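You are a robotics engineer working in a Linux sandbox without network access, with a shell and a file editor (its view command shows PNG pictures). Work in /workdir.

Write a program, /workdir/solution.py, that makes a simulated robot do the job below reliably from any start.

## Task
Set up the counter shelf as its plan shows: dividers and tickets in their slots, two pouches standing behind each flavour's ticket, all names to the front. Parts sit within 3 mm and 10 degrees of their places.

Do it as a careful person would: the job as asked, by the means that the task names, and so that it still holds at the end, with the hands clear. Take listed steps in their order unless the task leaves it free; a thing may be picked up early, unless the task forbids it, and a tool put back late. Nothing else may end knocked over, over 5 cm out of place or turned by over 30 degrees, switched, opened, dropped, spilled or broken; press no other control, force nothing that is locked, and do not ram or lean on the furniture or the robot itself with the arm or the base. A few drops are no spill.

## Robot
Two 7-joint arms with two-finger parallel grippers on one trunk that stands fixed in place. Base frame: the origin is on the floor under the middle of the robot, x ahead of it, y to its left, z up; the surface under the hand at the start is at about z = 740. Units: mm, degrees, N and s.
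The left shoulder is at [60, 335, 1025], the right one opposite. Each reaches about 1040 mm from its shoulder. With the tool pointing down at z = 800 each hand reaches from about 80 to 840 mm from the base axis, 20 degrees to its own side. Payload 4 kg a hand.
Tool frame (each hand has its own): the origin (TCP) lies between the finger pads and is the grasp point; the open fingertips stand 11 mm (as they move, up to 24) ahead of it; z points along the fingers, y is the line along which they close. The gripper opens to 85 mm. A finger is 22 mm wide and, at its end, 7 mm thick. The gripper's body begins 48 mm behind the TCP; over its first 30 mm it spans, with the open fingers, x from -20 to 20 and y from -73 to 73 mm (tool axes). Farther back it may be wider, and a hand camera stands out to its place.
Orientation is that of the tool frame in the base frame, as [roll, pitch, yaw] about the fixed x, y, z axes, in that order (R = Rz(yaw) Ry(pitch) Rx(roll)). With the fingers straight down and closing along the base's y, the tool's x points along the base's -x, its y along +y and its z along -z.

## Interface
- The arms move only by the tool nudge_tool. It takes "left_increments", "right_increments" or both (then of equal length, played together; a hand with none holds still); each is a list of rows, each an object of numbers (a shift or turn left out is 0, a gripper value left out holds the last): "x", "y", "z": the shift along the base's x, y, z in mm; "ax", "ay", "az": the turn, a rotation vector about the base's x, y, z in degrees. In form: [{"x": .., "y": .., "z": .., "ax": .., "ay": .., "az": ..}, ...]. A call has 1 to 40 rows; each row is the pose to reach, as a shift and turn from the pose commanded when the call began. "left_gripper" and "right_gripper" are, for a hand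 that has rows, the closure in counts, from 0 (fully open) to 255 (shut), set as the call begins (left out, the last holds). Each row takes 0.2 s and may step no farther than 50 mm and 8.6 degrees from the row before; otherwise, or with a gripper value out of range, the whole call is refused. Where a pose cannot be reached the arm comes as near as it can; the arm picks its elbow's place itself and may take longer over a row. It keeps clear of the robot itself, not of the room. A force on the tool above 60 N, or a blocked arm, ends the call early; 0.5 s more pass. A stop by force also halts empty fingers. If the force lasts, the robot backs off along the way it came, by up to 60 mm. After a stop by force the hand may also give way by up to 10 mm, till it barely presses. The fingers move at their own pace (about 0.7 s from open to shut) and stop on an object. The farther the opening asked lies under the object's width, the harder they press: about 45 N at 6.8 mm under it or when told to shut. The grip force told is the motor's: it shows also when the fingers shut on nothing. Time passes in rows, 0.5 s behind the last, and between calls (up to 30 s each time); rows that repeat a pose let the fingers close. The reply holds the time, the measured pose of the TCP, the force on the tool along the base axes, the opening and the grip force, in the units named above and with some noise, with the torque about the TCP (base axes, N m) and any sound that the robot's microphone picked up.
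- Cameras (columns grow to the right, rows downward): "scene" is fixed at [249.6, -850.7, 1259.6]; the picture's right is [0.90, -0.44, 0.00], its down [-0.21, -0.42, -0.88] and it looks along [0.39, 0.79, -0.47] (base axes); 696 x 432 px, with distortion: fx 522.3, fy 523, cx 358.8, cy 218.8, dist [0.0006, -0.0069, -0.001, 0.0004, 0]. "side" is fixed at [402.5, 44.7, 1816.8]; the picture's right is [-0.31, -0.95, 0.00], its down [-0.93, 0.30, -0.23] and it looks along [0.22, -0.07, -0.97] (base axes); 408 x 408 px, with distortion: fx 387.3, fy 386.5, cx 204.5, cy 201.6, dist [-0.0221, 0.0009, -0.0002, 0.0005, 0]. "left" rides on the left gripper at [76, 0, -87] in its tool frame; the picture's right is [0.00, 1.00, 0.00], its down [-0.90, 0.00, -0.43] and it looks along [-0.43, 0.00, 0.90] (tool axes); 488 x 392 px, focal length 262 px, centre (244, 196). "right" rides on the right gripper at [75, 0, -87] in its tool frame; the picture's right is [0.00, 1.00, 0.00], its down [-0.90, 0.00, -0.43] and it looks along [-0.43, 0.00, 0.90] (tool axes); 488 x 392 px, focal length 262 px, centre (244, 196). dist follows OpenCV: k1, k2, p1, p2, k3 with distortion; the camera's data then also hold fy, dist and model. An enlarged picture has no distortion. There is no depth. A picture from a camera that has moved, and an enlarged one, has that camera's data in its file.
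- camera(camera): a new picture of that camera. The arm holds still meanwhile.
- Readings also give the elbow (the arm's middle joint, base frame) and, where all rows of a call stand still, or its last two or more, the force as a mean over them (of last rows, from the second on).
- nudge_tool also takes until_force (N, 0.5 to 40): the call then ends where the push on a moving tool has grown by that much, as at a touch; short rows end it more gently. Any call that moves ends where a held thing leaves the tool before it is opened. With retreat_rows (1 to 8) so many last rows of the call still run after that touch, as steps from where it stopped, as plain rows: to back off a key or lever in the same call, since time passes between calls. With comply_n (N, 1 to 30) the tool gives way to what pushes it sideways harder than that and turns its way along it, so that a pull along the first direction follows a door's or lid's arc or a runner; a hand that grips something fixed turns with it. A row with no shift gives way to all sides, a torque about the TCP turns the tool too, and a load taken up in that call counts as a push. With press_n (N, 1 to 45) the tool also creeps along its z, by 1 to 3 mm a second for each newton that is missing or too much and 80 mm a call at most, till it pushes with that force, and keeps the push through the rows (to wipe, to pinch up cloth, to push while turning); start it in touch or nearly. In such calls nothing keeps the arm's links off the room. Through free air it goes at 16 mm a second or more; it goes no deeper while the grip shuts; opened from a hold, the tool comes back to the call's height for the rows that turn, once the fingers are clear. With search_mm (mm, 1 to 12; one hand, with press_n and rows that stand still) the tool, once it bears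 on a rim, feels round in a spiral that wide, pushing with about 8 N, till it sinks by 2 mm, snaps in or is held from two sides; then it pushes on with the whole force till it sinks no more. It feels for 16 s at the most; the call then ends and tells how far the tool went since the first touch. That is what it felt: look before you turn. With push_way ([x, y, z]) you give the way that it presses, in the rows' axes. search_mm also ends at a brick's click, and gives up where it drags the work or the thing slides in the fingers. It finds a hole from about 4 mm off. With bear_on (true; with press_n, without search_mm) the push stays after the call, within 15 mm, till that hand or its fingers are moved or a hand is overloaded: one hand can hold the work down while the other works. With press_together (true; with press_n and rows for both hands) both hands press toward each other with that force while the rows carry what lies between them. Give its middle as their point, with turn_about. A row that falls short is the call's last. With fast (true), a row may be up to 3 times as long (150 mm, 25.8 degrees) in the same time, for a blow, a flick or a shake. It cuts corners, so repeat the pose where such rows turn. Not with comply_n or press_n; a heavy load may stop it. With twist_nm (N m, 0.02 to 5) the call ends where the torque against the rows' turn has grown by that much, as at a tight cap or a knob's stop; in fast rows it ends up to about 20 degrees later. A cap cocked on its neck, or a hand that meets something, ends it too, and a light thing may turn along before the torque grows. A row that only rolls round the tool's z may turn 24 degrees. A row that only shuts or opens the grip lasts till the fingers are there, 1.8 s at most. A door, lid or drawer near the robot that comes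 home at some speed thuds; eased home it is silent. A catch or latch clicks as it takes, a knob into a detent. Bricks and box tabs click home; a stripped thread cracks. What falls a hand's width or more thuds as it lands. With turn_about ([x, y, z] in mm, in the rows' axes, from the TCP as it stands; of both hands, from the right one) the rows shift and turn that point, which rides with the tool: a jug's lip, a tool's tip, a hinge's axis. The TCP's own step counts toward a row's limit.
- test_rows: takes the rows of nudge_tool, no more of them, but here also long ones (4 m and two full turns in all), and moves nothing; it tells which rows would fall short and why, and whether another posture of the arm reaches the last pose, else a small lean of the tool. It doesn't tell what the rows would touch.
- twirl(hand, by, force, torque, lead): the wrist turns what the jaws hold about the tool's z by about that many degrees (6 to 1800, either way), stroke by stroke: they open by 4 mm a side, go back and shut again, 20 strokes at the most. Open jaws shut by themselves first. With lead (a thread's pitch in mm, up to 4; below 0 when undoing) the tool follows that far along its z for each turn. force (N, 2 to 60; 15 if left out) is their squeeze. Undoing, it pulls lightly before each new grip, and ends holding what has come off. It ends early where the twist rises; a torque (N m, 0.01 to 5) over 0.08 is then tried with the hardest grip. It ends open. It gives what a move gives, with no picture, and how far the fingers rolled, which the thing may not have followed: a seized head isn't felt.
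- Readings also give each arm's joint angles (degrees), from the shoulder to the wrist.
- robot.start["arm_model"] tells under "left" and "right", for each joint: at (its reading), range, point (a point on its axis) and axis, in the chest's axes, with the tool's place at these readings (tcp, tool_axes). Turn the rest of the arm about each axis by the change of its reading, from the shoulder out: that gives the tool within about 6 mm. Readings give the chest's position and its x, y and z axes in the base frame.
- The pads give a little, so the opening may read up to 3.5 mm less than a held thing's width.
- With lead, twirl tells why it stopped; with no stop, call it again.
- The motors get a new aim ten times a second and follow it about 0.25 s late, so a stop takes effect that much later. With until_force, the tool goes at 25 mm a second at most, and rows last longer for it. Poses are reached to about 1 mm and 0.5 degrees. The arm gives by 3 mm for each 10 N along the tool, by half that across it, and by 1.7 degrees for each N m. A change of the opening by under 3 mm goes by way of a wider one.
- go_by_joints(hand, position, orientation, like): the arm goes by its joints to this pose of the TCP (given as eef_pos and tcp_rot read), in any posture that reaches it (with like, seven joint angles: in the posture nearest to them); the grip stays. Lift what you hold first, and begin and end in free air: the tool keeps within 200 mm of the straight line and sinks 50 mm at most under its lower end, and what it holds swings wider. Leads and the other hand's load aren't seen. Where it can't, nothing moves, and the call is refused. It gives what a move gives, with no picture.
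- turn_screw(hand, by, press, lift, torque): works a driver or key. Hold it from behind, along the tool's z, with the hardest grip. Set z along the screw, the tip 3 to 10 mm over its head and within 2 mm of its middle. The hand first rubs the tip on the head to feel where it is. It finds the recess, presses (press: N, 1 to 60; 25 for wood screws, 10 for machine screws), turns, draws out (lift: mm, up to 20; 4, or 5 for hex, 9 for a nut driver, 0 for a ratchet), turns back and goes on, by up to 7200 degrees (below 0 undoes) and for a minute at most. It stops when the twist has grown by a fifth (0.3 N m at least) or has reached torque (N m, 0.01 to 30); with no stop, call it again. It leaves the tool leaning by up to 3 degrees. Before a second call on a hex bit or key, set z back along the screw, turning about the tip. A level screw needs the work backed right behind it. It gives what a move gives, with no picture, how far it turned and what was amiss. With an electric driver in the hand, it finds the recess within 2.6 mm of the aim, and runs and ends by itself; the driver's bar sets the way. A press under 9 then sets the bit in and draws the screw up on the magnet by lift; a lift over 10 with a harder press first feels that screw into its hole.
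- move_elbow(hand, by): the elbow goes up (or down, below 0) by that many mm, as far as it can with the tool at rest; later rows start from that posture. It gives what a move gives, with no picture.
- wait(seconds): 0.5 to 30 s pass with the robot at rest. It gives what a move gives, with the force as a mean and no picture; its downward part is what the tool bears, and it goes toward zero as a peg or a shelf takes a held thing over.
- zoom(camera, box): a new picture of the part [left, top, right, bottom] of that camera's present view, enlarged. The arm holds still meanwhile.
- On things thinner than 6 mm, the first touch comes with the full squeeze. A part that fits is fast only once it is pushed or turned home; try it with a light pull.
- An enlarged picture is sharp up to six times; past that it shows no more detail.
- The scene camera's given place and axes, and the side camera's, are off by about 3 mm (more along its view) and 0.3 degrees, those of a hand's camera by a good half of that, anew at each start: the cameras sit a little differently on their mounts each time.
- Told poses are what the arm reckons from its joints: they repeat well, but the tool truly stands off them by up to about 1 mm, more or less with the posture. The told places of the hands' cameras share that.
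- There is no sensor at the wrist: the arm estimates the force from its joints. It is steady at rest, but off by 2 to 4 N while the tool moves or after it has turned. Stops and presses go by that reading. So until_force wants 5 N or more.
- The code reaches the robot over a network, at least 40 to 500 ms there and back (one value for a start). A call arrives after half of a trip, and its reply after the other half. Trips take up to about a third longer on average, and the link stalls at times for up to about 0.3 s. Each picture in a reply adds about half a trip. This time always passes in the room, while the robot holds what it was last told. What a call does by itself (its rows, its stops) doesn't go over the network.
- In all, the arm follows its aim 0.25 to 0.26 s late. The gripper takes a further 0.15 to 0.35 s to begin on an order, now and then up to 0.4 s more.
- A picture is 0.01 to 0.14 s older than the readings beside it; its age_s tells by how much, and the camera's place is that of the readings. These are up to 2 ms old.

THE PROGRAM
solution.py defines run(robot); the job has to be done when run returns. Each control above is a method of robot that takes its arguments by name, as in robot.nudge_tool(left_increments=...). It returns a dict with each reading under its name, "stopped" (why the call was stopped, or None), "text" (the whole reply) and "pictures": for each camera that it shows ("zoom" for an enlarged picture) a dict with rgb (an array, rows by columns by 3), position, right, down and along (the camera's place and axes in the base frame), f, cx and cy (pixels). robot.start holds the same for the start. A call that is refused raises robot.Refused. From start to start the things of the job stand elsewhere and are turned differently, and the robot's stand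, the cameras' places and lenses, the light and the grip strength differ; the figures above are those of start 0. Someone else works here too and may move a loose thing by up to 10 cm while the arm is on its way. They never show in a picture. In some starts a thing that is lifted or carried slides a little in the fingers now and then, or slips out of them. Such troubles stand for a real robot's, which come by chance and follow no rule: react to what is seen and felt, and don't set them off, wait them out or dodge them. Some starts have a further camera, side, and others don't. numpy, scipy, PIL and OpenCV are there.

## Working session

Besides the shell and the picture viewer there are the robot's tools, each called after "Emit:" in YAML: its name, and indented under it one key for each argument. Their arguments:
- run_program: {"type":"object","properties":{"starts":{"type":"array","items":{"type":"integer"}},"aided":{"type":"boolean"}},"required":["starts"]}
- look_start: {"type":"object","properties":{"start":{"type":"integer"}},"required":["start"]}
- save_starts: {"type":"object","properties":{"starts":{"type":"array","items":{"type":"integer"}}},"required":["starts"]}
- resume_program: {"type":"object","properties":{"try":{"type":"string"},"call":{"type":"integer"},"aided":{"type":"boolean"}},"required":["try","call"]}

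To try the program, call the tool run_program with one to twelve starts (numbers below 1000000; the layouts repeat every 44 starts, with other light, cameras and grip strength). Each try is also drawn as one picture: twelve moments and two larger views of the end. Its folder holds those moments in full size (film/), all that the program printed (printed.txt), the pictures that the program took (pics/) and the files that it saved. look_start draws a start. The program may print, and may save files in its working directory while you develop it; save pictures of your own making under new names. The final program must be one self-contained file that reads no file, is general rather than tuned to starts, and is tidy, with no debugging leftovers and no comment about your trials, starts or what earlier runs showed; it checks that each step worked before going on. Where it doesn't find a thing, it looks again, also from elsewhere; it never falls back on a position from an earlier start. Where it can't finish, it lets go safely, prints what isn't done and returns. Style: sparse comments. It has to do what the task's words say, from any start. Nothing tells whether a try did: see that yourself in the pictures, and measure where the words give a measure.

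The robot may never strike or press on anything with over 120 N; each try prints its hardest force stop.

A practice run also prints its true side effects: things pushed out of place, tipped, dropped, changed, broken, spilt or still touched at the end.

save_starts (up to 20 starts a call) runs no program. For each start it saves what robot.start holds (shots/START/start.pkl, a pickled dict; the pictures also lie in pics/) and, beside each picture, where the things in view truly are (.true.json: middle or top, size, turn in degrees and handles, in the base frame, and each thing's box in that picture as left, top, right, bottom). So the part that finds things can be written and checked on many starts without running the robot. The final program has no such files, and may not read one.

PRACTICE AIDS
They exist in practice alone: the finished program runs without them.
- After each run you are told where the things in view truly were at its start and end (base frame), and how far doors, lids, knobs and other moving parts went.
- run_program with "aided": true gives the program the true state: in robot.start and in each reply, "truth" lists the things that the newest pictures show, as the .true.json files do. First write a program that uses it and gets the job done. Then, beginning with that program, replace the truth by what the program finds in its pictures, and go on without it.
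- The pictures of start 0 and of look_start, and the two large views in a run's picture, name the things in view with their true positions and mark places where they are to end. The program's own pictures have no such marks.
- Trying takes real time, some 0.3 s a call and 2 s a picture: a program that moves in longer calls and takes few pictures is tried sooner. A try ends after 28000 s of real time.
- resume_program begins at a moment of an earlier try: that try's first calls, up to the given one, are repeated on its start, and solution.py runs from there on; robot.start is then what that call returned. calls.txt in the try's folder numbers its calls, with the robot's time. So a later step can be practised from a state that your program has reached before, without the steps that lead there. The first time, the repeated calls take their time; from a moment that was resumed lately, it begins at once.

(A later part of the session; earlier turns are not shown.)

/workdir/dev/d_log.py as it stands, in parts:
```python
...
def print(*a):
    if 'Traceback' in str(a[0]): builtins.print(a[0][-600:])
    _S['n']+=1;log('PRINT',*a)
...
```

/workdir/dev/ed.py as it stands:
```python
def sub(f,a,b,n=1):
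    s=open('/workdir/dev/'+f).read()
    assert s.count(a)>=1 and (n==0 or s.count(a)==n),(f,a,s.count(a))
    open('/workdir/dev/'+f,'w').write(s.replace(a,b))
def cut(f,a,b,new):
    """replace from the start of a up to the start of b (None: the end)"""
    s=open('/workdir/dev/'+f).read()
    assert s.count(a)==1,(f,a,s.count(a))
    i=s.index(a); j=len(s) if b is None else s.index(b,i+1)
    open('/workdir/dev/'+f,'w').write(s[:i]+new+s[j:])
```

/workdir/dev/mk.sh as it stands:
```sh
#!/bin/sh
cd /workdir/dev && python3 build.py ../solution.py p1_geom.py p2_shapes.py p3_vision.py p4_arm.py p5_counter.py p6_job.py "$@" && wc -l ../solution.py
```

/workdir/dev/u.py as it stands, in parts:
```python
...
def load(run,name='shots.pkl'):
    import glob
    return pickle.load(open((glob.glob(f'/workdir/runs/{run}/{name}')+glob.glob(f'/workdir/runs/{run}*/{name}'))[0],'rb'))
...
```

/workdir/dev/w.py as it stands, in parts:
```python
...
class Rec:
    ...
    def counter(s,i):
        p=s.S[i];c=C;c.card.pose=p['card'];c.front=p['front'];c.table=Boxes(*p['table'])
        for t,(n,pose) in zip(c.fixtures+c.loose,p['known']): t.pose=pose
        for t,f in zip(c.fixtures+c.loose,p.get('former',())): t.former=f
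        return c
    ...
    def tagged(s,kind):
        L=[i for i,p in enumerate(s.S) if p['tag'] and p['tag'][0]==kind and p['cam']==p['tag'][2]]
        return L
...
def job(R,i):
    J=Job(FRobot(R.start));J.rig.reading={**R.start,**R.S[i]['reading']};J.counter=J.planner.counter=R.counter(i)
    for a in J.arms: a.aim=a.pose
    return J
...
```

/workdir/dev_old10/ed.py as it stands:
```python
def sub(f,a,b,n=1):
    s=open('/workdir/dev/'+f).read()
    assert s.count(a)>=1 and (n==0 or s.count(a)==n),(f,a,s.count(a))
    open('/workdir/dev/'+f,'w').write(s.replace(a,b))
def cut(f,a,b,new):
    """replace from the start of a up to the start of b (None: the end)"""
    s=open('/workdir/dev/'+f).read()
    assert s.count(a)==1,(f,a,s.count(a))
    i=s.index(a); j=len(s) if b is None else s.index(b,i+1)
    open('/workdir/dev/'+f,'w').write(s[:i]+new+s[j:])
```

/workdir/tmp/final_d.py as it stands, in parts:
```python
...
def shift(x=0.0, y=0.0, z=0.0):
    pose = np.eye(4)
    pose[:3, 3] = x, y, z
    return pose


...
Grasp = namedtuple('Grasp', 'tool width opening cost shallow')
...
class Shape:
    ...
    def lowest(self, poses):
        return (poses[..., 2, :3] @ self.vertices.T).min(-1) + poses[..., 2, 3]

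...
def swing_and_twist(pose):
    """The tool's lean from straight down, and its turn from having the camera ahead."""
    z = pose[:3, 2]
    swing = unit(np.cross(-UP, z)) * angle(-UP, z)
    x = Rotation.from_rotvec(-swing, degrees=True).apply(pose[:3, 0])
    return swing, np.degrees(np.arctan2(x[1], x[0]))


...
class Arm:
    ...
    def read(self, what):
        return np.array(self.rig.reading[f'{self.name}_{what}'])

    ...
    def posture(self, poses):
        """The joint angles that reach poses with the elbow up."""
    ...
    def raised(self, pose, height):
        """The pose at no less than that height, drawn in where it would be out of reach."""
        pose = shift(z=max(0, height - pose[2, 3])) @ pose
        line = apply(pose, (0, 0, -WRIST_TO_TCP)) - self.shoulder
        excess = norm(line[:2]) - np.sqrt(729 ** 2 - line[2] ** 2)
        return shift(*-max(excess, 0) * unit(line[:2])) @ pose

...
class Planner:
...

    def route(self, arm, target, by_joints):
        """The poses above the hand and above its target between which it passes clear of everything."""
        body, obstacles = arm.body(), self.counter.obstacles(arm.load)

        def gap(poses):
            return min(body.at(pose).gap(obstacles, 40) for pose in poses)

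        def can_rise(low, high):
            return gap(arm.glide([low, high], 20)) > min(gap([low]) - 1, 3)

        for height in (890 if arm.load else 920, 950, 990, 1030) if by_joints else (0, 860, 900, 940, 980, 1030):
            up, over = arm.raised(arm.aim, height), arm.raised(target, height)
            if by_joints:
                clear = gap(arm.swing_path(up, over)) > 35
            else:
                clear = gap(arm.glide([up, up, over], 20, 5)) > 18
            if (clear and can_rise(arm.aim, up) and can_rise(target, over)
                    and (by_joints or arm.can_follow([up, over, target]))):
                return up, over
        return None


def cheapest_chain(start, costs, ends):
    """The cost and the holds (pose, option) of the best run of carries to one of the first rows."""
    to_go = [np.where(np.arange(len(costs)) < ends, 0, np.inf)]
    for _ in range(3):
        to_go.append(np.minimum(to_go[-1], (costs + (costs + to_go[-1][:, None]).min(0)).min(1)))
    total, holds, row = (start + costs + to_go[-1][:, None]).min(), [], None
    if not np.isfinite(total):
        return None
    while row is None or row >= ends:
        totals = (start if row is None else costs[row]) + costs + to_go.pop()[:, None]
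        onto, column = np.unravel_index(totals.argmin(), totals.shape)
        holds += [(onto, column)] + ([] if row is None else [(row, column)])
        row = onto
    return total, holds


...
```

```bash
cd /workdir/dev; cat p4_arm.py | sed -n 60,242p; head -3 /workdir/runs/027_start668/calls.txt | cut -c1-300; ls /workdir/runs/027_start668/pics | wc -l
```

```text
        return np.array(self.rig.reading[f'{self.name}_{what}'])

    @property
    def pose(self):
        return self.error @ shift(*self.read('eef_pos')) @ turn('xyz', self.read('tcp_rot'))

    @property
    def width(self):
        return float(self.read('gripper_width'))

    @property
    def holding(self):
        return self.width > self.opening + 1.2

    def correct(self, error=np.eye(4)):
        """Takes in how far the tool is seen to stand off its readings."""
        self.error, self.aim = error, error @ inv(self.error) @ self.aim

    def joints(self):
        return np.array([self.pose[:3, 3], apply(self.pose, (0, 0, -WRIST_TO_TCP)), self.read('elbow')])

    def boxes(self):
        _, wrist, elbow = self.joints()
        return (hand_boxes(round(self.width)).at(self.pose) + bar(wrist, elbow, 48, 48)
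                + bar(elbow, self.shoulder, 50, 50))

    def body(self):
        """The hand and its load, in the tool's frame."""
        load = self.load.shape.boxes.at(inv(self.grasp.tool)) if self.load else Boxes()
        return hand_boxes(round(self.width)) + load

    def pose_at(self, angles):
        angles = angles * self.senses
        return (shift(*self.shoulder) @ turn('ZYZ', angles[:3]) @ shift(z=UPPER_ARM) @ turn('y', angles[3])
                @ shift(z=FOREARM) @ turn('ZYZ', angles[4:] + (0, 0, 180)) @ shift(z=WRIST_TO_TCP))

    def posture(self, poses):
        """The joint angles that reach poses with the elbow up."""
        x, y, z, tcp = np.moveaxis(poses[..., :3, :], -1, 0)
        line = tcp - WRIST_TO_TCP * z - self.shoulder
        reach, way = norm(line, axis=-1, keepdims=True), unit(line)
        hinge = unit(np.cross(UP, way))
        along = (UPPER_ARM ** 2 - FOREARM ** 2 + reach ** 2) / (2 * reach)
        upper = along * way + np.sqrt(np.maximum(UPPER_ARM ** 2 - along ** 2, 0)) * np.cross(way, hinge)
        fore = unit(line - upper)
        sines = (line[..., 1], dot(np.cross(UP, upper), hinge), 0, dot(np.cross(upper, fore), hinge),
                 dot(z, hinge), norm(np.cross(fore, z), axis=-1), -dot(fore, y))
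        cosines = (line[..., 0], upper[..., 2], 1, dot(upper, fore),
                   dot(z, np.cross(hinge, fore)), dot(fore, z), dot(fore, x))
        return np.degrees(np.stack(np.broadcast_arrays(*map(np.arctan2, sines, cosines)), -1)) * self.senses

    def strain(self, poses, by_joints=False):
        """How near poses take the arm to the ends of its joints or to a singular posture; inf where beyond."""
        _, lean, _, flex, _, bend, roll = np.moveaxis(self.posture(poses), -1, 0)
        x, z = poses[..., :3, 0], poses[..., :3, 2]
        level_x = x - (z - UP) * x[..., 2:] / np.minimum(z[..., 2:] - 1, -0.1)
        twist = np.degrees(np.arctan2(level_x[..., 1], level_x[..., 0]))
        limits = [(flex, 52, 15), (flex, 118, 136), (bend, 95, 113), (abs(roll), 115, 160),
                  (abs(twist), 130, 160), (bend, 45, 18), (lean, 0, -15) if by_joints else (lean, 25, 8)]
        used = np.array([np.maximum((value - easy) / (end - easy), 0) for value, easy, end in limits])
        return np.where(used > 1, np.inf, 2 * used ** 2).sum(0)

    def raised(self, pose, height):
        """The pose at no less than that height, drawn in where it would be out of reach."""
        pose = shift(z=max(0, height - pose[2, 3])) @ pose
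        line = apply(pose, (0, 0, -WRIST_TO_TCP)) - self.shoulder
        excess = norm(line[:2]) - np.sqrt(729 ** 2 - line[2] ** 2)
        return shift(*-max(excess, 0) * unit(line[:2])) @ pose

    def glide(self, poses, mm=40.0, degrees=7.5):
        """Evenly spaced poses along the legs between poses, without the first."""
        marks = [np.hstack([pose[:3, 3], *swing_and_twist(pose)]) for pose in poses]
        path = []
        for a, b in zip(marks, marks[1:]):
            leg = b - a
            count = int(max(norm(leg[:3]) / mm, (norm(leg[3:6]) + abs(leg[6])) / degrees)) + 1
            for mark in np.linspace(a, b, count + 1)[1:]:
                path.append(motion(mark[:6]) @ turn('z', mark[6]) @ FORWARD)
        return path

    def rows(self, path):
        rows, spin, as_read = [], np.zeros(3), inv(self.error)
        for pose in path:
            step = step_between(as_read @ self.aim, as_read @ pose)
            if norm(step[3:] - spin) > 180:
                step[3:] -= 360 * unit(step[3:])
            spin = step[3:]
            rows.append(dict(zip(('x', 'y', 'z', 'ax', 'ay', 'az'), step.round(3).tolist())))
        return {f'{self.name}_increments': rows}

    def can_follow(self, poses):
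        path = self.glide([self.aim, *poses], 200, 30)
        with suppress(Setback):
            return 'every row is in reach' in self.rig.call('test_rows', **self.rows(path))['text']
        return False

    def follow(self, poses, mm=40.0, **options):
        """Moves through the poses; tells why it was stopped, if it was."""
        path = self.glide([self.aim, *poses, poses[-1]], mm)
        while path:
            part, path = path[:40], path[40:]
            stopped = self.rig.call('nudge_tool', **self.rows(part), **options)['stopped']
            if stopped or not near(self.pose, part[-1], 6, 3):
                self.aim = self.pose
                return stopped or 'the arm fell short'
            # The aim follows the readings only in part, as the joints stick by a little.
            drift = motion(step_between(part[-1], self.pose) / 4)
            self.aim = placed(drift @ part[-1], part[-1][:3, 3] + drift[:3, 3])
        return None

    def go(self, *poses, **options):
        stopped = self.follow(poses, **options)
        if stopped:
            raise Setback(f'{self.name} hand: {stopped}')

    def swing_path(self, start, end):
        """The poses that the tool passes as it goes by the joints, from a start above where it is."""
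        angles = self.read('joint angles') + self.posture(start) - self.posture(self.aim)
        return [self.pose_at(between) for between in np.linspace(angles, self.posture(end), 40)]

    def swing(self, pose):
        """Goes to the pose by the joints, ending with the elbow up; tells whether it got there."""
        angles = Rotation.from_matrix(pose[:3, :3]).as_euler('xyz', degrees=True)
        with suppress(Setback):
            self.rig.call('go_by_joints', hand=self.name, position=pose[:3, 3].tolist(),
                          orientation=angles.tolist(), like=self.posture(pose).tolist())
        self.aim = self.pose
        return near(self.aim, pose, 10, 4)

    def set_opening(self, width):
        self.opening = max(width, 0)
        counts = int(np.clip(round((FULLY_OPEN - width) / 0.336), 0, 255))
        self.rig.call('nudge_tool', **self.rows([self.aim] * 2), **{f'{self.name}_gripper': counts})


class Camera:
    """The camera on a hand."""

    def __init__(self, arm, picture):
        self.arm, self.gain = arm, np.float32(1)
        self.mount = inv(arm.pose) @ camera_pose(picture)
        self.wide = View(picture, self.mount, self.gain, Boxes())

    def look(self, points=None):
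        """A new view, enlarged onto the points if any are given."""
        arm = self.arm
        if points is None:
            picture = arm.rig.call('camera', camera=arm.name)['pictures'][arm.name]
        else:
            size = self.wide.size
            pixels = np.clip(self.wide.project(apply(inv(arm.pose), points))[0], 0, size)
            half = size / 2 * max((np.ptp(pixels, axis=0) / size).max(), 1 / 6)
            middle = np.clip((pixels.min(0) + pixels.max(0)) / 2, half, size - half)
            box = np.r_[middle - half, middle + half].round().astype(int).tolist()
            picture = arm.rig.call('zoom', camera=arm.name, box=box)['pictures']['zoom']
        return View(picture, arm.pose @ self.mount, self.gain, (arm.boxes() + arm.other.boxes()).grown(1))

    def balanced_look(self):
        """A wide view of the table, which also sets the colour balance of all later views."""
        view = self.look()
        gain = balance(view.rgb)
        view.rgb, self.gain = view.rgb * gain, self.gain * gain
        return view

    def calibrate(self):
        """Finds how the camera sits on its mount, from where it sees the open finger pads."""
        view = self.look(apply(self.arm.pose, pad_edges()[0] * (1, 1.15, 1.3)))
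        offset, contrast = fit_pads(view, self.arm.pose)
        if contrast > 0.3:
            self.mount = shift(*-offset) @ self.mount

    def facing(self, eye, target):
        """The easiest pose of the tool that shows the target from the eye, above the fingers."""
        z = unit(target - eye)
        x = unit(np.cross(z, (1, 0, 0.5)))
        sight = shift(*eye)
        sight[:3, :3] = np.c_[x, np.cross(z, x), z]
        tools = np.array([sight @ turn('z', roll) @ turn('x', -12) @ inv(self.mount)
                          for roll in range(0, 360, 10)])
        twists = np.array([swing_and_twist(tool)[1] for tool in tools])
        leans = angle(tools[:, :3, 2], -UP)
        strains = self.arm.strain(tools, by_joints=True).clip(0, 20)
        return tools[np.argmin(strains + (twists / 150) ** 2 + (leans / 60) ** 2)]
1 0.7 s zoom
2 1.2 s zoom
3 14.1 s go_by_joints
1180
```

View /workdir/runs/027_start668/film.png

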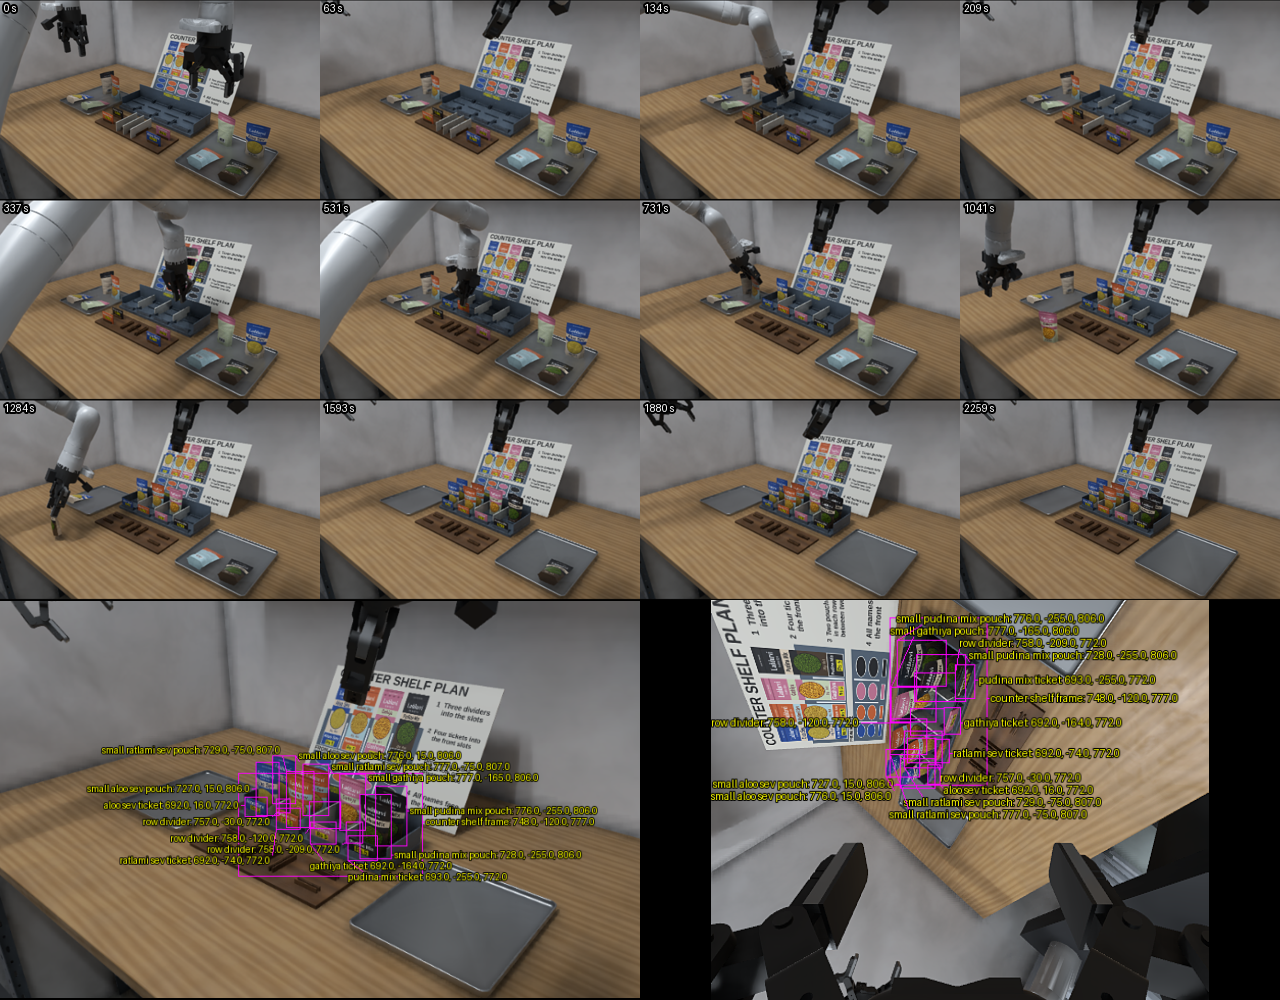

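```bash
cd /workdir/dev; python3 - <<'EOF'
import glob,json,numpy as np
R='/workdir/runs/027_start668'
P=sorted(glob.glob(R+'/pics/*.json'),key=lambda f:int(f.split('/')[-1].split('_')[0]))
C=[l.split() for l in open(R+'/calls.txt')]
n=sum(c[3] in('zoom','camera') for c in C);k=len(P)-n;print(len(P),n,P[:6])
line='';last=None
for c in C:
    t=float(c[1])
    if c[3] in('zoom','camera'):
        j=json.load(open(P[k]));k+=1
        if 860<t<1600 and last not in('zoom','camera') and c[3]=='zoom':
            print(line,'|',c[0],int(t),'pic',k-1,np.round(j['position']).astype(int));line=''
    elif 860<t<1600: line+=c[3][0].upper() if c[3][0]=='g' else c[3][0]
    last=c[3]
EOF
cat pics.py
```

```text
590 586 ['/workdir/runs/027_start668/pics/000_left.json', '/workdir/runs/027_start668/pics/000_scene.json', '/workdir/runs/027_start668/pics/000_side.json', '/workdir/runs/027_start668/pics/000_right.json', '/workdir/runs/027_start668/pics/001_zoom.json', '/workdir/runs/027_start668/pics/002_zoom.json']
GGGG | 493 878 pic 244 [ 448  102 1039]
GG | 501 894 pic 250 [ 480  285 1190]
GG | 507 904 pic 254 [ 481  284 1190]
GG | 513 912 pic 258 [ 480  285 1191]
GG | 519 938 pic 262 [ 702  123 1171]
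GG | 525 947 pic 266 [ 701  125 1170]
GG | 531 954 pic 270 [ 701  125 1170]
GGnGn | 540 999 pic 274 [749 143 888]
nnnnnG | 548 1022 pic 276 [502  40 980]
nn | 552 1027 pic 278 [504  38 906]
nnntnnnGnGGGG | 577 1073 pic 290 [ 448  102 1040]
GG | 585 1090 pic 296 [ 480  285 1190]
GG | 591 1100 pic 300 [ 480  285 1190]
GG | 597 1109 pic 304 [ 480  285 1190]
GG | 603 1146 pic 308 [ 702  124 1171]
GG | 609 1155 pic 312 [ 701  125 1170]
GG | 615 1162 pic 316 [ 701  125 1170]
GGnGn | 624 1204 pic 320 [504 -28 990]
nnnntn | 632 1218 pic 322 [ 833 -165 1038]
nn | 638 1225 pic 326 [ 832 -165  966]
nn | 642 1231 pic 328 [ 833 -165  946]
nn | 646 1236 pic 330 [ 821 -165 1003]
nGnnGn | 656 1261 pic 334 [716  94 925]
nnnnnG | 664 1278 pic 336 [505  15 988]
nn | 668 1284 pic 338 [502  16 893]
nn | 672 1288 pic 340 [503  16 874]
nn | 676 1293 pic 342 [529   7 925]
nGnnGn | 686 1312 pic 346 [431  40 994]
nnnntn | 694 1328 pic 348 [ 824 -254 1083]
nn | 700 1336 pic 352 [ 823 -254  970]
nn | 704 1341 pic 354 [ 822 -254  951]
nn | 708 1346 pic 356 [ 804 -253 1007]
nGnnGn | 718 1366 pic 360 [749 270 887]
nnnnnG | 726 1387 pic 362 [ 442 -210  979]
nn | 730 1392 pic 364 [ 442 -209  903]
nn | 734 1397 pic 366 [ 442 -210  884]
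nn | 738 1401 pic 368 [ 473 -159  892]
nGnnGn | 748 1432 pic 372 [ 413 -262  992]
nnnnnG | 756 1451 pic 374 [ 734   15 1104]
nn | 762 1459 pic 378 [734  17 978]
nn | 766 1464 pic 380 [733  16 958]
nn | 770 1468 pic 382 [ 699   16 1005]
nGnnGn | 780 1489 pic 386 [ 742 -418  876]
nnnnnG | 788 1510 pic 388 [459   3 984]
nn | 792 1516 pic 390 [463  -1 907]
nn | 796 1521 pic 392 [464  -1 886]
nn | 800 1526 pic 394 [509 -38 896]
nGnnGn | 810 1551 pic 398 [422  33 994]
nnnntn | 818 1565 pic 400 [ 775  -76 1083]
nn | 824 1574 pic 404 [774 -75 970]
nn | 828 1579 pic 406 [773 -75 951]
nn | 832 1584 pic 408 [ 755  -74 1007]
import sys,glob,cv2,numpy as np
ims=[]
for a in sys.argv[1:]:
    r,*I=a.split(':')
    P=sorted(glob.glob(f'/workdir/runs/{r}/pics/*.png'),key=lambda f:int(f.split('/')[-1].split('_')[0]))
    for i in I:
        f=P[int(i)]
        im=cv2.imread(f);im=np.clip(255*(im/np.percentile(im,99))**.7,0,255).astype('u1');im=cv2.resize(im,(440,354))
        cv2.putText(im,r[-7:]+' '+f.split('/')[-1],(4,16),0,.5,(0,255,255),1,cv2.LINE_AA);ims.append(im)
while len(ims)%4: ims.append(ims[0]*0)
cv2.imwrite('/workdir/tmp/p.png',np.vstack([np.hstack(ims[i:i+4]) for i in range(0,len(ims),4)]))
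```

```bash
cd /workdir/dev; cat > calls.py <<'EOF'
import glob,json,sys,numpy as np
R='/workdir/runs/'+sys.argv[1];a,b=map(float,sys.argv[2:])
P=sorted(glob.glob(R+'/pics/*.json'),key=lambda f:int(f.split('/')[-1].split('_')[0]))
C=[l.split() for l in open(R+'/calls.txt')]
k=len(P)-sum(c[3] in('zoom','camera') for c in C)
line='';last=None
for c in C:
    t=float(c[1])
    if c[3] in('zoom','camera'):
        j=json.load(open(P[k]));k+=1
        if a<t<b and last not in('zoom','camera') and c[3]=='zoom':
            r,d,al=(np.array(j[x]) for x in('right','down','along'));z=-.43*d+.9*al;x=-.9*d-.43*al
            print(line,'|',c[0],int(t),'pic',k-1,'tcp',np.round(j['position']-75*x+87*z).astype(int),'z',z.round(2),'x',x.round(2));line=''
    elif a<t<b: line+=c[3][0].upper() if c[3][0]=='g' else c[3][0]
    last=c[3]
EOF
python3 calls.py 027_start668 560 1030; python3 pics.py 027_start668:$(python3 calls.py 027_start668 735 880 | awk '{for(i=1;i<NF;i++) if($i=="pic") printf "%s:%s:",$(i+1),$(i+1)+1}')242:243
```

```text
Gn | 310 563 pic 164 tcp [ 621 -234  851] z [-0.  0. -1.] x [-0.01  1.    0.  ]
nnnntn | 318 575 pic 166 tcp [ 692 -164  862] z [-0. -0. -1.] x [ 0.  1. -0.]
nn | 324 582 pic 170 tcp [ 692 -164  816] z [-0.01  0.   -1.  ] x [0. 1. 0.]
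nn | 328 587 pic 172 tcp [ 692 -164  797] z [-0.  0. -1.] x [0. 1. 0.]
nn | 332 592 pic 174 tcp [ 692 -164  854] z [-0.01  0.   -1.  ] x [0. 1. 0.]
nGnnGn | 342 617 pic 178 tcp [621  -5 851] z [-0.  0. -1.] x [0. 1. 0.]
nnnntn | 350 630 pic 180 tcp [ 692 -255  861] z [-0.  0. -1.] x [0. 1. 0.]
nn | 356 637 pic 184 tcp [ 692 -254  816] z [-0.  0. -1.] x [0. 1. 0.]
nn | 360 641 pic 186 tcp [ 693 -254  796] z [-0.  0. -1.] x [0. 1. 0.]
nn | 364 647 pic 188 tcp [ 692 -254  853] z [-0.  0. -1.] x [0. 1. 0.]
nGnnGn | 374 669 pic 192 tcp [ 699 -513  891] z [ 0.41  0.06 -0.91] x [0.9  0.14 0.42]
nnnntn | 382 685 pic 194 tcp [772  15 980] z [ 0.43  0.   -0.9 ] x [ 0.9  -0.    0.43]
nn | 388 693 pic 198 tcp [773  16 868] z [ 0.4  -0.   -0.92] x [0.91 0.02 0.4 ]
nn | 392 698 pic 200 tcp [774  15 847] z [ 0.4   0.   -0.91] x [0.91 0.03 0.4 ]
nn | 396 704 pic 202 tcp [749  15 901] z [ 0.4   0.   -0.91] x [0.91 0.03 0.4 ]
nGnnGn | 406 725 pic 206 tcp [716 161 888] z [ 0.49 -0.09 -0.86] x [ 0.85 -0.16  0.5 ]
nnnntn | 414 739 pic 208 tcp [773 -75 981] z [ 0.5   0.   -0.86] x [0.86 0.   0.5 ]
nn | 420 747 pic 212 tcp [774 -74 868] z [ 0.5   0.01 -0.86] x [0.86 0.01 0.5 ]
nn | 424 752 pic 214 tcp [774 -74 848] z [ 0.5  -0.   -0.87] x [0.87 0.   0.5 ]
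nn | 428 757 pic 216 tcp [744 -74 898] z [ 0.5  -0.   -0.87] x [0.87 0.   0.5 ]
nGnnGn | 438 777 pic 220 tcp [ 723 -406  896] z [ 0.09 -0.01 -0.99] x [ 0.99 -0.12  0.09]
nnnntn | 446 792 pic 222 tcp [458 -36 940] z [ 0.04 -0.07 -0.99] x [ 0.5  -0.86  0.08]
nn | 450 797 pic 224 tcp [458 -37 854] z [ 0.03 -0.07 -0.99] x [ 0.5  -0.86  0.08]
nn | 454 802 pic 226 tcp [458 -37 834] z [ 0.03 -0.07 -0.99] x [ 0.51 -0.86  0.08]
nn | 458 807 pic 228 tcp [456 -32 892] z [ 0.03 -0.07 -0.99] x [ 0.51 -0.86  0.08]
nGnnGn | 468 830 pic 232 tcp [469 -56 888] z [-0.17  0.3  -0.94] x [-0.48  0.81  0.35]
nnnnnGnGnGGGG | 493 878 pic 244 tcp [ 525   23 1009] z [ 0.38 -0.41 -0.83] x [-0.58  0.59 -0.56]
GG | 501 894 pic 250 tcp [ 491  224 1094] z [ 0.49  0.04 -0.87] x [0.42 0.86 0.28]
GG | 507 904 pic 254 tcp [ 467  173 1168] z [ 0.35 -0.7  -0.62] x [ 0.59  0.68 -0.43]
GG | 513 912 pic 258 tcp [ 486  180 1146] z [ 0.39 -0.46 -0.8 ] x [ 0.36  0.87 -0.32]
GG | 519 938 pic 262 tcp [ 641  155 1079] z [ 0.13  0.15 -0.98] x [ 0.96 -0.25  0.09]
GG | 525 947 pic 266 tcp [ 660   21 1143] z [ 0.1  -0.69 -0.72] x [ 0.67  0.58 -0.46]
GG | 531 954 pic 270 tcp [ 645   56 1097] z [ 0.13 -0.41 -0.9 ] x [ 0.89  0.44 -0.07]
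GGnGn | 540 999 pic 274 tcp [652 149 828] z [-0.31  0.02 -0.95] x [ 0.95 -0.06 -0.31]
nnnnnG | 548 1022 pic 276 tcp [466 -22 891] z [-0.49 -0.85 -0.18] x [-0.09 -0.15  0.98]
nn | 552 1027 pic 278 tcp [467 -23 816] z [-0.48 -0.85 -0.19] x [-0.06 -0.18  0.98]
```

View /workdir/tmp/p.png

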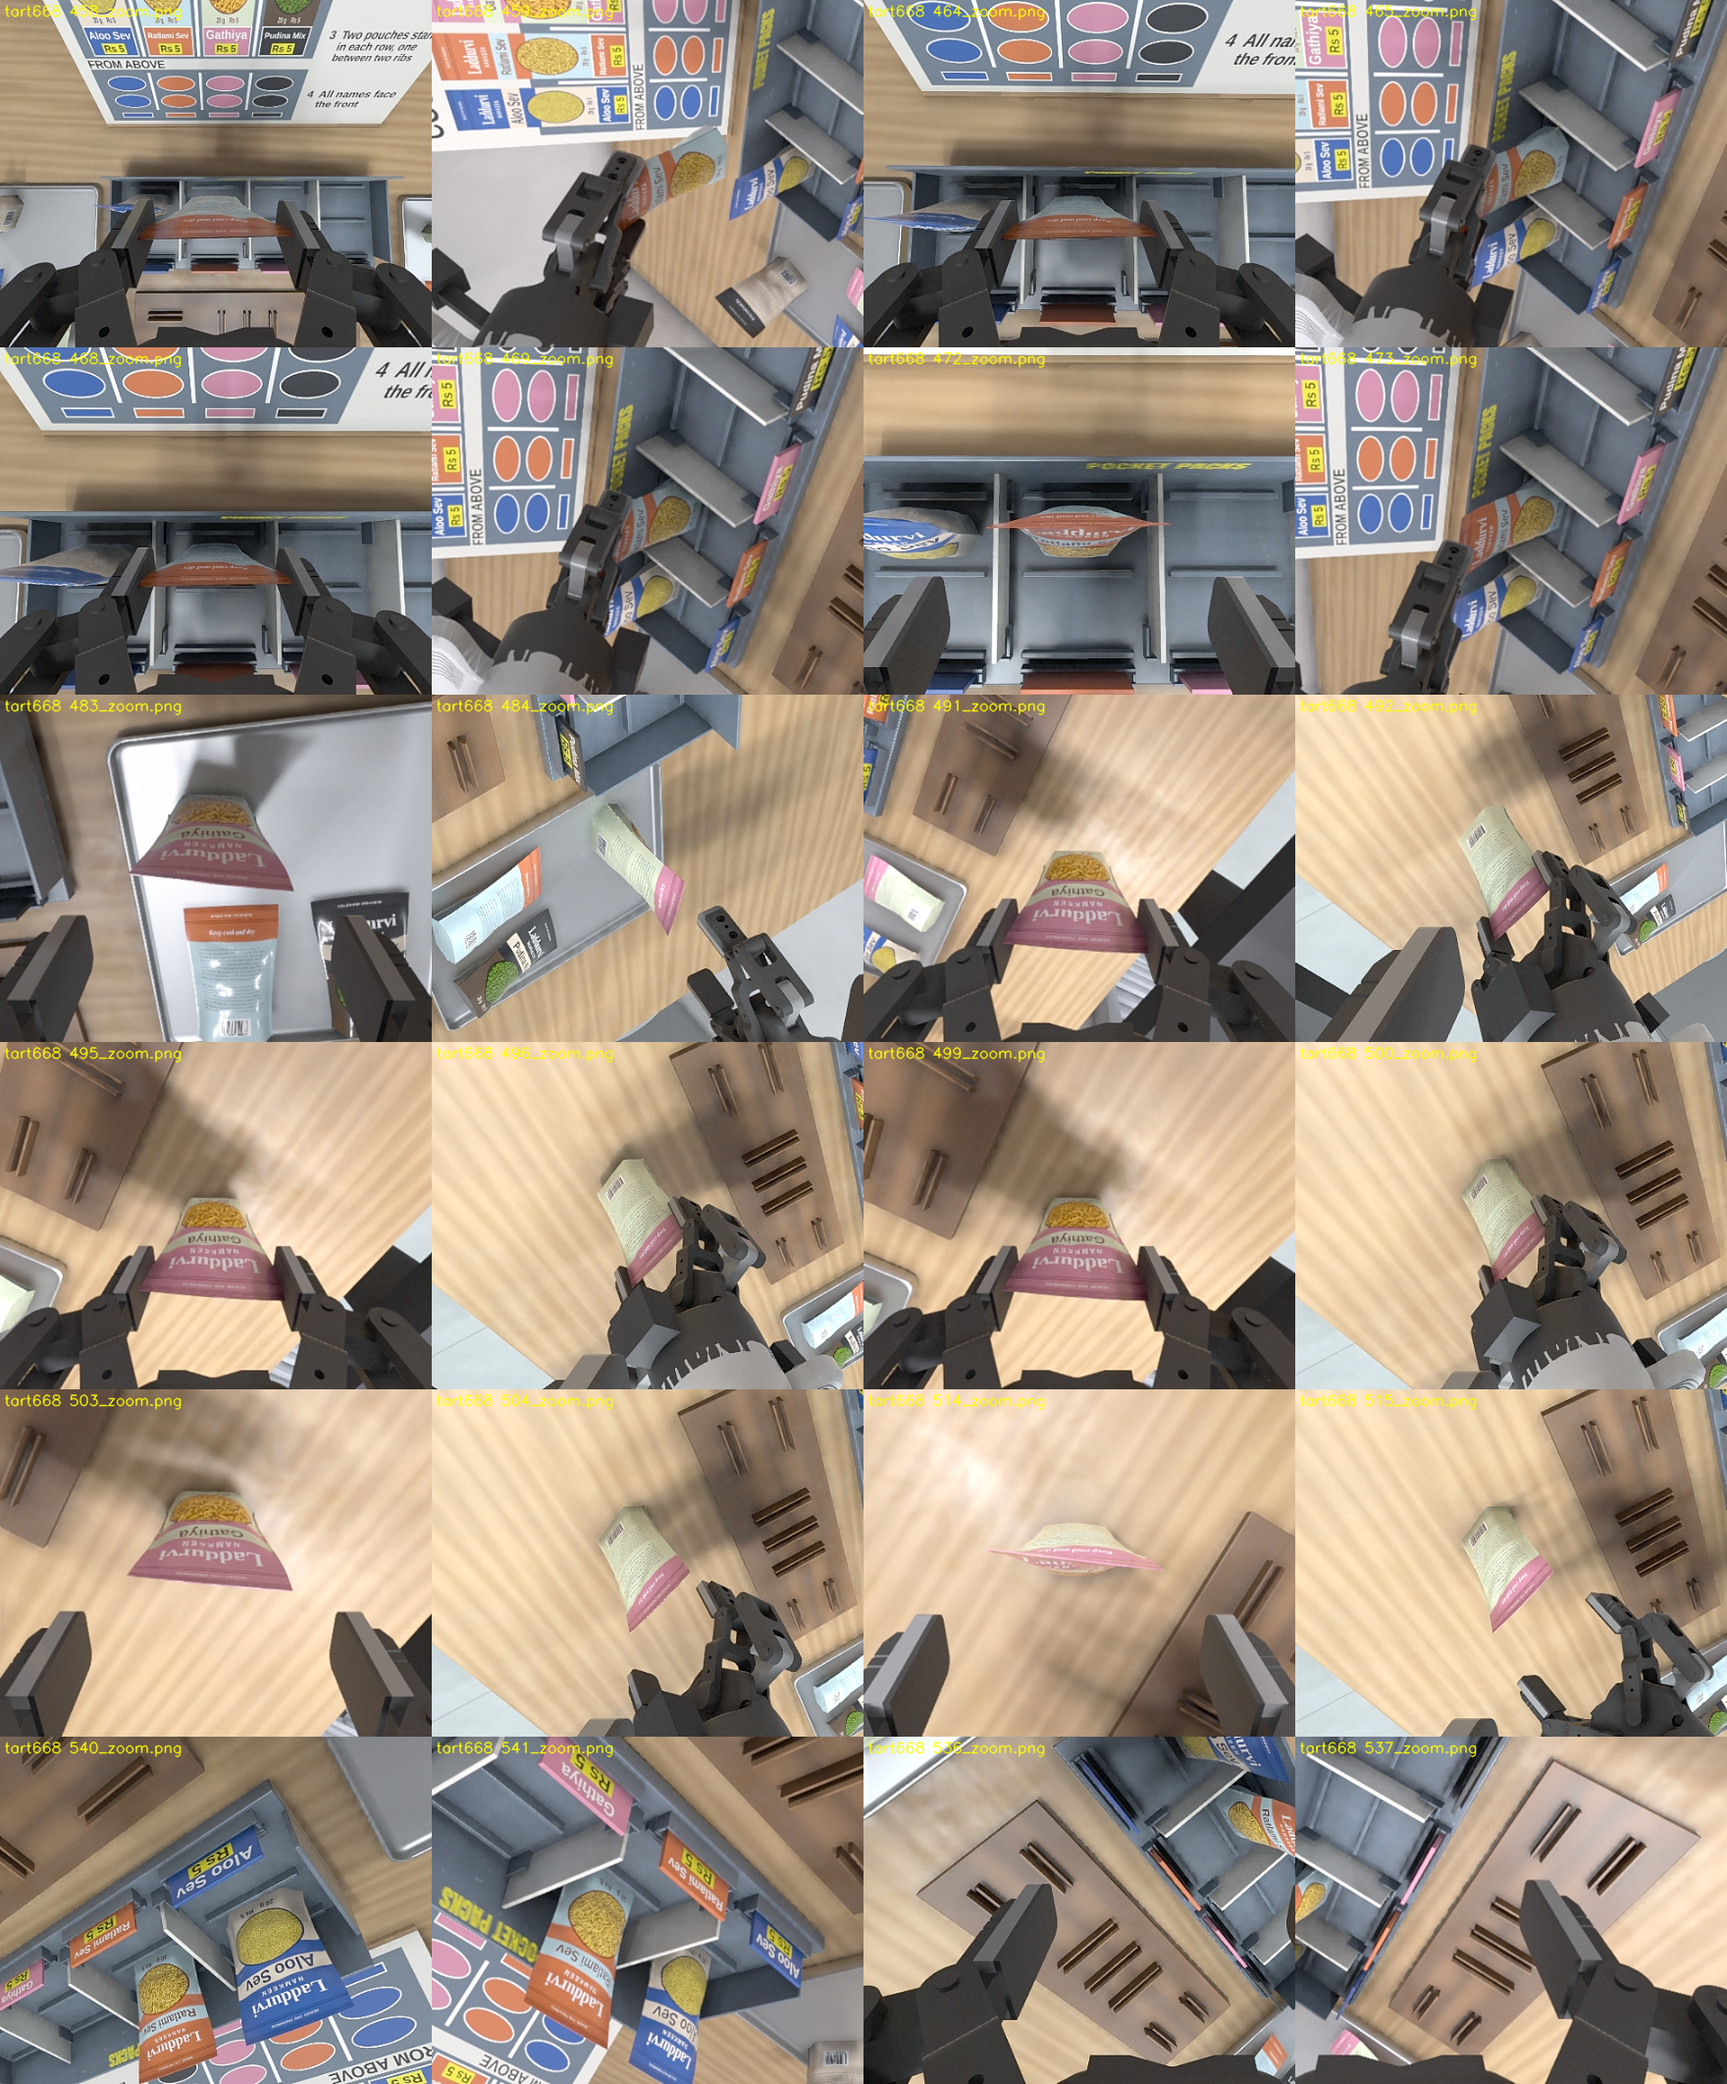

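```bash
cd /workdir && sed -n 468,480p runs/027_start668/calls.txt | tr '\n' ';'; cat > solution.py <<'EOF'
def run(robot):
    s = robot.start
    print({k: s[k] for k in ('clock', 'stopped', 'right_eef_pos', 'right_tcp_rot', 'right_gripper_width', 'right_joint angles')})
    for _ in range(2):
        r = robot.camera(camera='scene')
        print([(t['centre'], t.get('tilt')) for t in r.get('truth') or () if 'gathiya pouch' in t['name']])
        print(robot.wait(seconds=1.5)['right_gripper_width'])
EOF
```

```text
468 830.7 s zoom;469 831.1 s zoom;470 833.8 s nudge_tool;471 836.1 s nudge_tool;472 838.5 s nudge_tool;473 840.5 s nudge_tool;474 843.4 s nudge_tool;475 850.2 s go_by_joints;476 851.4 s nudge_tool;477 854.7 s go_by_joints;478 856.3 s nudge_tool;479 856.5 s camera;480 856.8 s camera;
```

Emit:
resume_program:
  try: "027_start668"
  call: 474
  aided: true

```text
start 668: the program ran to its end; ended at 849 s after 4 calls; force stops 0; side effects: face gathiya2 on the floor; picture: runs/028_start668/film.png
truly, at the start (base frame, mm): counter shelf frame middle [748.0, -120.0, 777.0], turned -90.0 degrees; row divider middle [596.0, -84.0, 766.0], turned -90.0 degrees; row divider middle [596.0, -120.0, 766.0], turned -90.0 degrees; row divider middle [596.0, -156.0, 766.0], turned -90.0 degrees; aloo sev ticket middle [572.0, -235.0, 766.0], turned -90.0 degrees; small aloo sev pouch middle [629.0, 262.0, 755.0], turned -86.0 degrees; small aloo sev pouch middle [728.0, -508.0, 796.0], turned -83.0 degrees; ratlami sev ticket middle [572.0, -5.0, 766.0], turned -90.0 degrees; small ratlami sev pouch middle [611.0, -407.0, 755.0], turned 85.0 degrees; small ratlami sev pouch middle [748.0, 154.0, 797.0], turned -100.0 degrees; gathiya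 ticket middle [620.0, -235.0, 766.0], turned -90.0 degrees; small gathiya pouch middle [629.0, 151.0, 754.0], turned 87.0 degrees; small gathiya pouch middle [729.0, -407.0, 796.0], turned 81.0 degrees; pudina mix ticket middle [620.0, -5.0, 766.0], turned -90.0 degrees; small pudina mix pouch middle [610.0, -504.0, 755.0], turned -87.0 degrees; small pudina mix pouch middle [762.0, 228.0, 796.0], turned 162.0 degrees
truly, at the end (base frame, mm): counter shelf frame middle [748.0, -120.0, 777.0], turned -90.0 degrees; row divider middle [758.0, -120.0, 772.0], turned -90.0 degrees; row divider middle [758.0, -209.0, 772.0], turned -90.0 degrees; row divider middle [757.0, -30.0, 772.0], turned -90.0 degrees; aloo sev ticket middle [692.0, 16.0, 772.0], turned -90.0 degrees; small aloo sev pouch middle [629.0, 262.0, 755.0], turned -86.0 degrees; small aloo sev pouch middle [776.0, 15.0, 806.0], turned -92.0 degrees; ratlami sev ticket middle [692.0, -74.0, 772.0], turned -90.0 degrees; small ratlami sev pouch middle [611.0, -407.0, 755.0], turned 85.0 degrees; small ratlami sev pouch middle [777.0, -75.0, 807.0], turned -90.0 degrees; gathiya ticket middle [692.0, -164.0, 772.0], turned -90.0 degrees; small gathiya pouch middle [629.0, 151.0, 754.0], turned 87.0 degrees; small gathiya pouch middle [279.0, 13.0, 10.0], turned -13.0 degrees; pudina mix ticket middle [693.0, -255.0, 772.0], turned -90.0 degrees; small pudina mix pouch middle [610.0, -504.0, 755.0], turned -87.0 degrees; small pudina mix pouch middle [762.0, 228.0, 796.0], turned 162.0 degrees
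{'clock': 843.4, 'stopped': 'stopped in row 5 (right hand): the held thing left the tool; the commanded pose is now the measured one', 'right_eef_pos': [458.0, -37.8, 990.1], 'right_tcp_rot': [180.0, -20.1, 118.4], 'right_gripper_width': 61.1, 'right_joint angles': [22.3, 28.2, -2.2, 83.4, -20.1, 71.1, 101.2]}
[([629.0, 151.0, 754.0], 100), ([286.0, 15.0, 54.0], 108)]
61.1
[([629.0, 151.0, 754.0], 100), ([279.0, 13.0, 10.0], 100)]
61.1
```

```bash
cd /workdir && cp tmp/final_d.py solution.py && wc -l solution.py
```

```text
1987 solution.py
```

```bash
cd /workdir/dev && cp p6_job.py /workdir/tmp/p6_d.py && python3 - <<'EOF'
from ed import *
sub('p6_job.py','''        """The poses above the hand and above its target between which it passes clear of everything."""''','''        """The lowest poses above the hand and above its target between which it passes clear of everything."""''')
sub('p6_job.py',"""        for height in (890 if arm.load else 920, 950, 990, 1030) if by_joints else (0, 860, 900, 940, 980, 1030):
            up, over = arm.raised(arm.aim, height), arm.raised(target, height)
""","""        heights = (890 if arm.load else 920, 950, 990, 1030) if by_joints else (0, 860, 900, 940, 980, 1030)
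        outward = arm.aim[0, 3] < target[0, 3]
        # A load stays low on the side of the table's edge, over which it might tumble.
        for far, close in ((a, b) for a in heights for b in heights if a == b or (arm.load and 0 < b < a)):
            up = arm.raised(arm.aim, close if outward else far)
            over = arm.raised(target, far if outward else close)
""")
EOF
./mk.sh; cp /workdir/solution.py /workdir/tmp/final_e.py
cat > t92.py <<'EOF'
from w import *
import textwrap,time
src=open('/workdir/tmp/final_d.py').read()
ns=dict(Planner.route.__globals__);exec(textwrap.dedent(src[src.index('    def route(self'):src.index('def cheapest_chain(')]),ns)
Arm.can_follow=lambda s,p:True
rows=[]
for n in sys.argv[1:]:
    R=Rec(n);L=R.tagged('load')
    for i in R.tagged('at'):
        nxt=[k for k in L if i<k<=i+6]
        if i+2 not in L or len(nxt)<2: continue
        J=job(R,i+2);p=R.S[i+2];arm=next(a for a in J.arms if a.name==p['cam']);k,g=p['hold'][arm.name];arm.load=J.counter.loose[k];arm.grasp=Grasp(*g)
        arm.aim=shift(z=25)@R.S[i]['known'][4+k][1]@arm.grasp.tool
        if norm(arm.aim[:3,:3]-R.S[i]['T'][arm.name][:3,:3])>.5: continue
        J.rig.reading[arm.name+'_joint angles']=arm.posture(arm.aim);target=shift(z=45)@R.S[nxt[1]]['T'][arm.name]
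        tw=abs(swing_and_twist(target)[1]-swing_and_twist(arm.aim)[1]);o=[]
        for f in (ns['route'],Planner.route):
            t=time.time()
            for bj in (False,True) if tw<65 else (True,False):
                r=f(J.planner,arm,target,bj)
                if r: break
            if not r: o=None;break
            c=min(r,key=lambda q:q[0,3]);o+=[arm.load.shape.lowest(c@inv(arm.grasp.tool))-740,time.time()-t]
        if o: rows.append([c[0,3]-J.counter.front[0,3],bj,*o])
a=np.array(rows)
for name,m in (('near edge',a[:,0]<160),('rest',a[:,0]>=160)):
    b=a[m];print(name,len(b),'foot height old/new mean',b[:,2].mean().round(),b[:,4].mean().round(),'over 100:',(b[:,2]>100).sum(),(b[:,4]>100).sum(),'changed',(b[:,2]-b[:,4]>5).sum(),'of which swings',((b[:,2]-b[:,4]>5)&(b[:,1]>0)).sum(),'time',b[:,3].max().round(2),b[:,5].max().round(2))
EOF
(OMP_NUM_THREADS=1 timeout 100 python3 t92.py 024_start33 024_start35 024_start36 024_start54 024_start55 & OMP_NUM_THREADS=1 timeout 100 python3 t92.py 020_start27 020_start28 020_start29 020_start30 020_start31 020_start51; wait)
```

```text
1991 ../solution.py
near edge 28 foot height old/new mean 119.0 94.0 over 100: 15 7 changed 9 of which swings 6 time 0.04 0.07
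rest 84 foot height old/new mean 114.0 85.0 over 100: 51 15 changed 37 of which swings 11 time 0.05 0.08
near edge 24 foot height old/new mean 120.0 87.0 over 100: 13 4 changed 9 of which swings 7 time 0.03 0.06
rest 104 foot height old/new mean 112.0 95.0 over 100: 65 31 changed 38 of which swings 12 time 0.04 0.08
```

```bash
cd /workdir/dev && python3 - <<'EOF'
from ed import *
sub('p6_job.py',"""        # A load stays low on the side of the table's edge, over which it might tumble.
        for far, close in ((a, b) for a in heights for b in heights if a == b or (arm.load and 0 < b < a)):
""","""        # A load stays low near the table's edge, over which it might tumble.
        stay_low = arm.load and min(arm.aim[0, 3], target[0, 3]) < self.counter.front[0, 3] + 200
        for far, close in ((a, b) for a in heights for b in heights if a == b or (stay_low and 0 < b < a)):
""")
sub('p6_job.py','"""The lowest poses above the hand','"""The poses above the hand')
EOF
./mk.sh; cp /workdir/solution.py /workdir/tmp/final_e.py; diff /workdir/tmp/final_d.py /workdir/solution.py; OMP_NUM_THREADS=1 timeout 60 python3 t92.py 024_start33 024_start35 024_start54
```

```text
1992 ../solution.py
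1641,1642c1641,1647
<         for height in (890 if arm.load else 920, 950, 990, 1030) if by_joints else (0, 860, 900, 940, 980, 1030):
<             up, over = arm.raised(arm.aim, height), arm.raised(target, height)
---
>         heights = (890 if arm.load else 920, 950, 990, 1030) if by_joints else (0, 860, 900, 940, 980, 1030)
>         outward = arm.aim[0, 3] < target[0, 3]
>         # A load stays low near the table's edge, over which it might tumble.
>         stay_low = arm.load and min(arm.aim[0, 3], target[0, 3]) < self.counter.front[0, 3] + 200
>         for far, close in ((a, b) for a in heights for b in heights if a == b or (stay_low and 0 < b < a)):
>             up = arm.raised(arm.aim, close if outward else far)
>             over = arm.raised(target, far if outward else close)
near edge 15 foot height old/new mean 112.0 87.0 over 100: 7 2 changed 5 of which swings 3 time 0.03 0.06
rest 50 foot height old/new mean 111.0 96.0 over 100: 29 20 changed 10 of which swings 5 time 0.04 0.07
```

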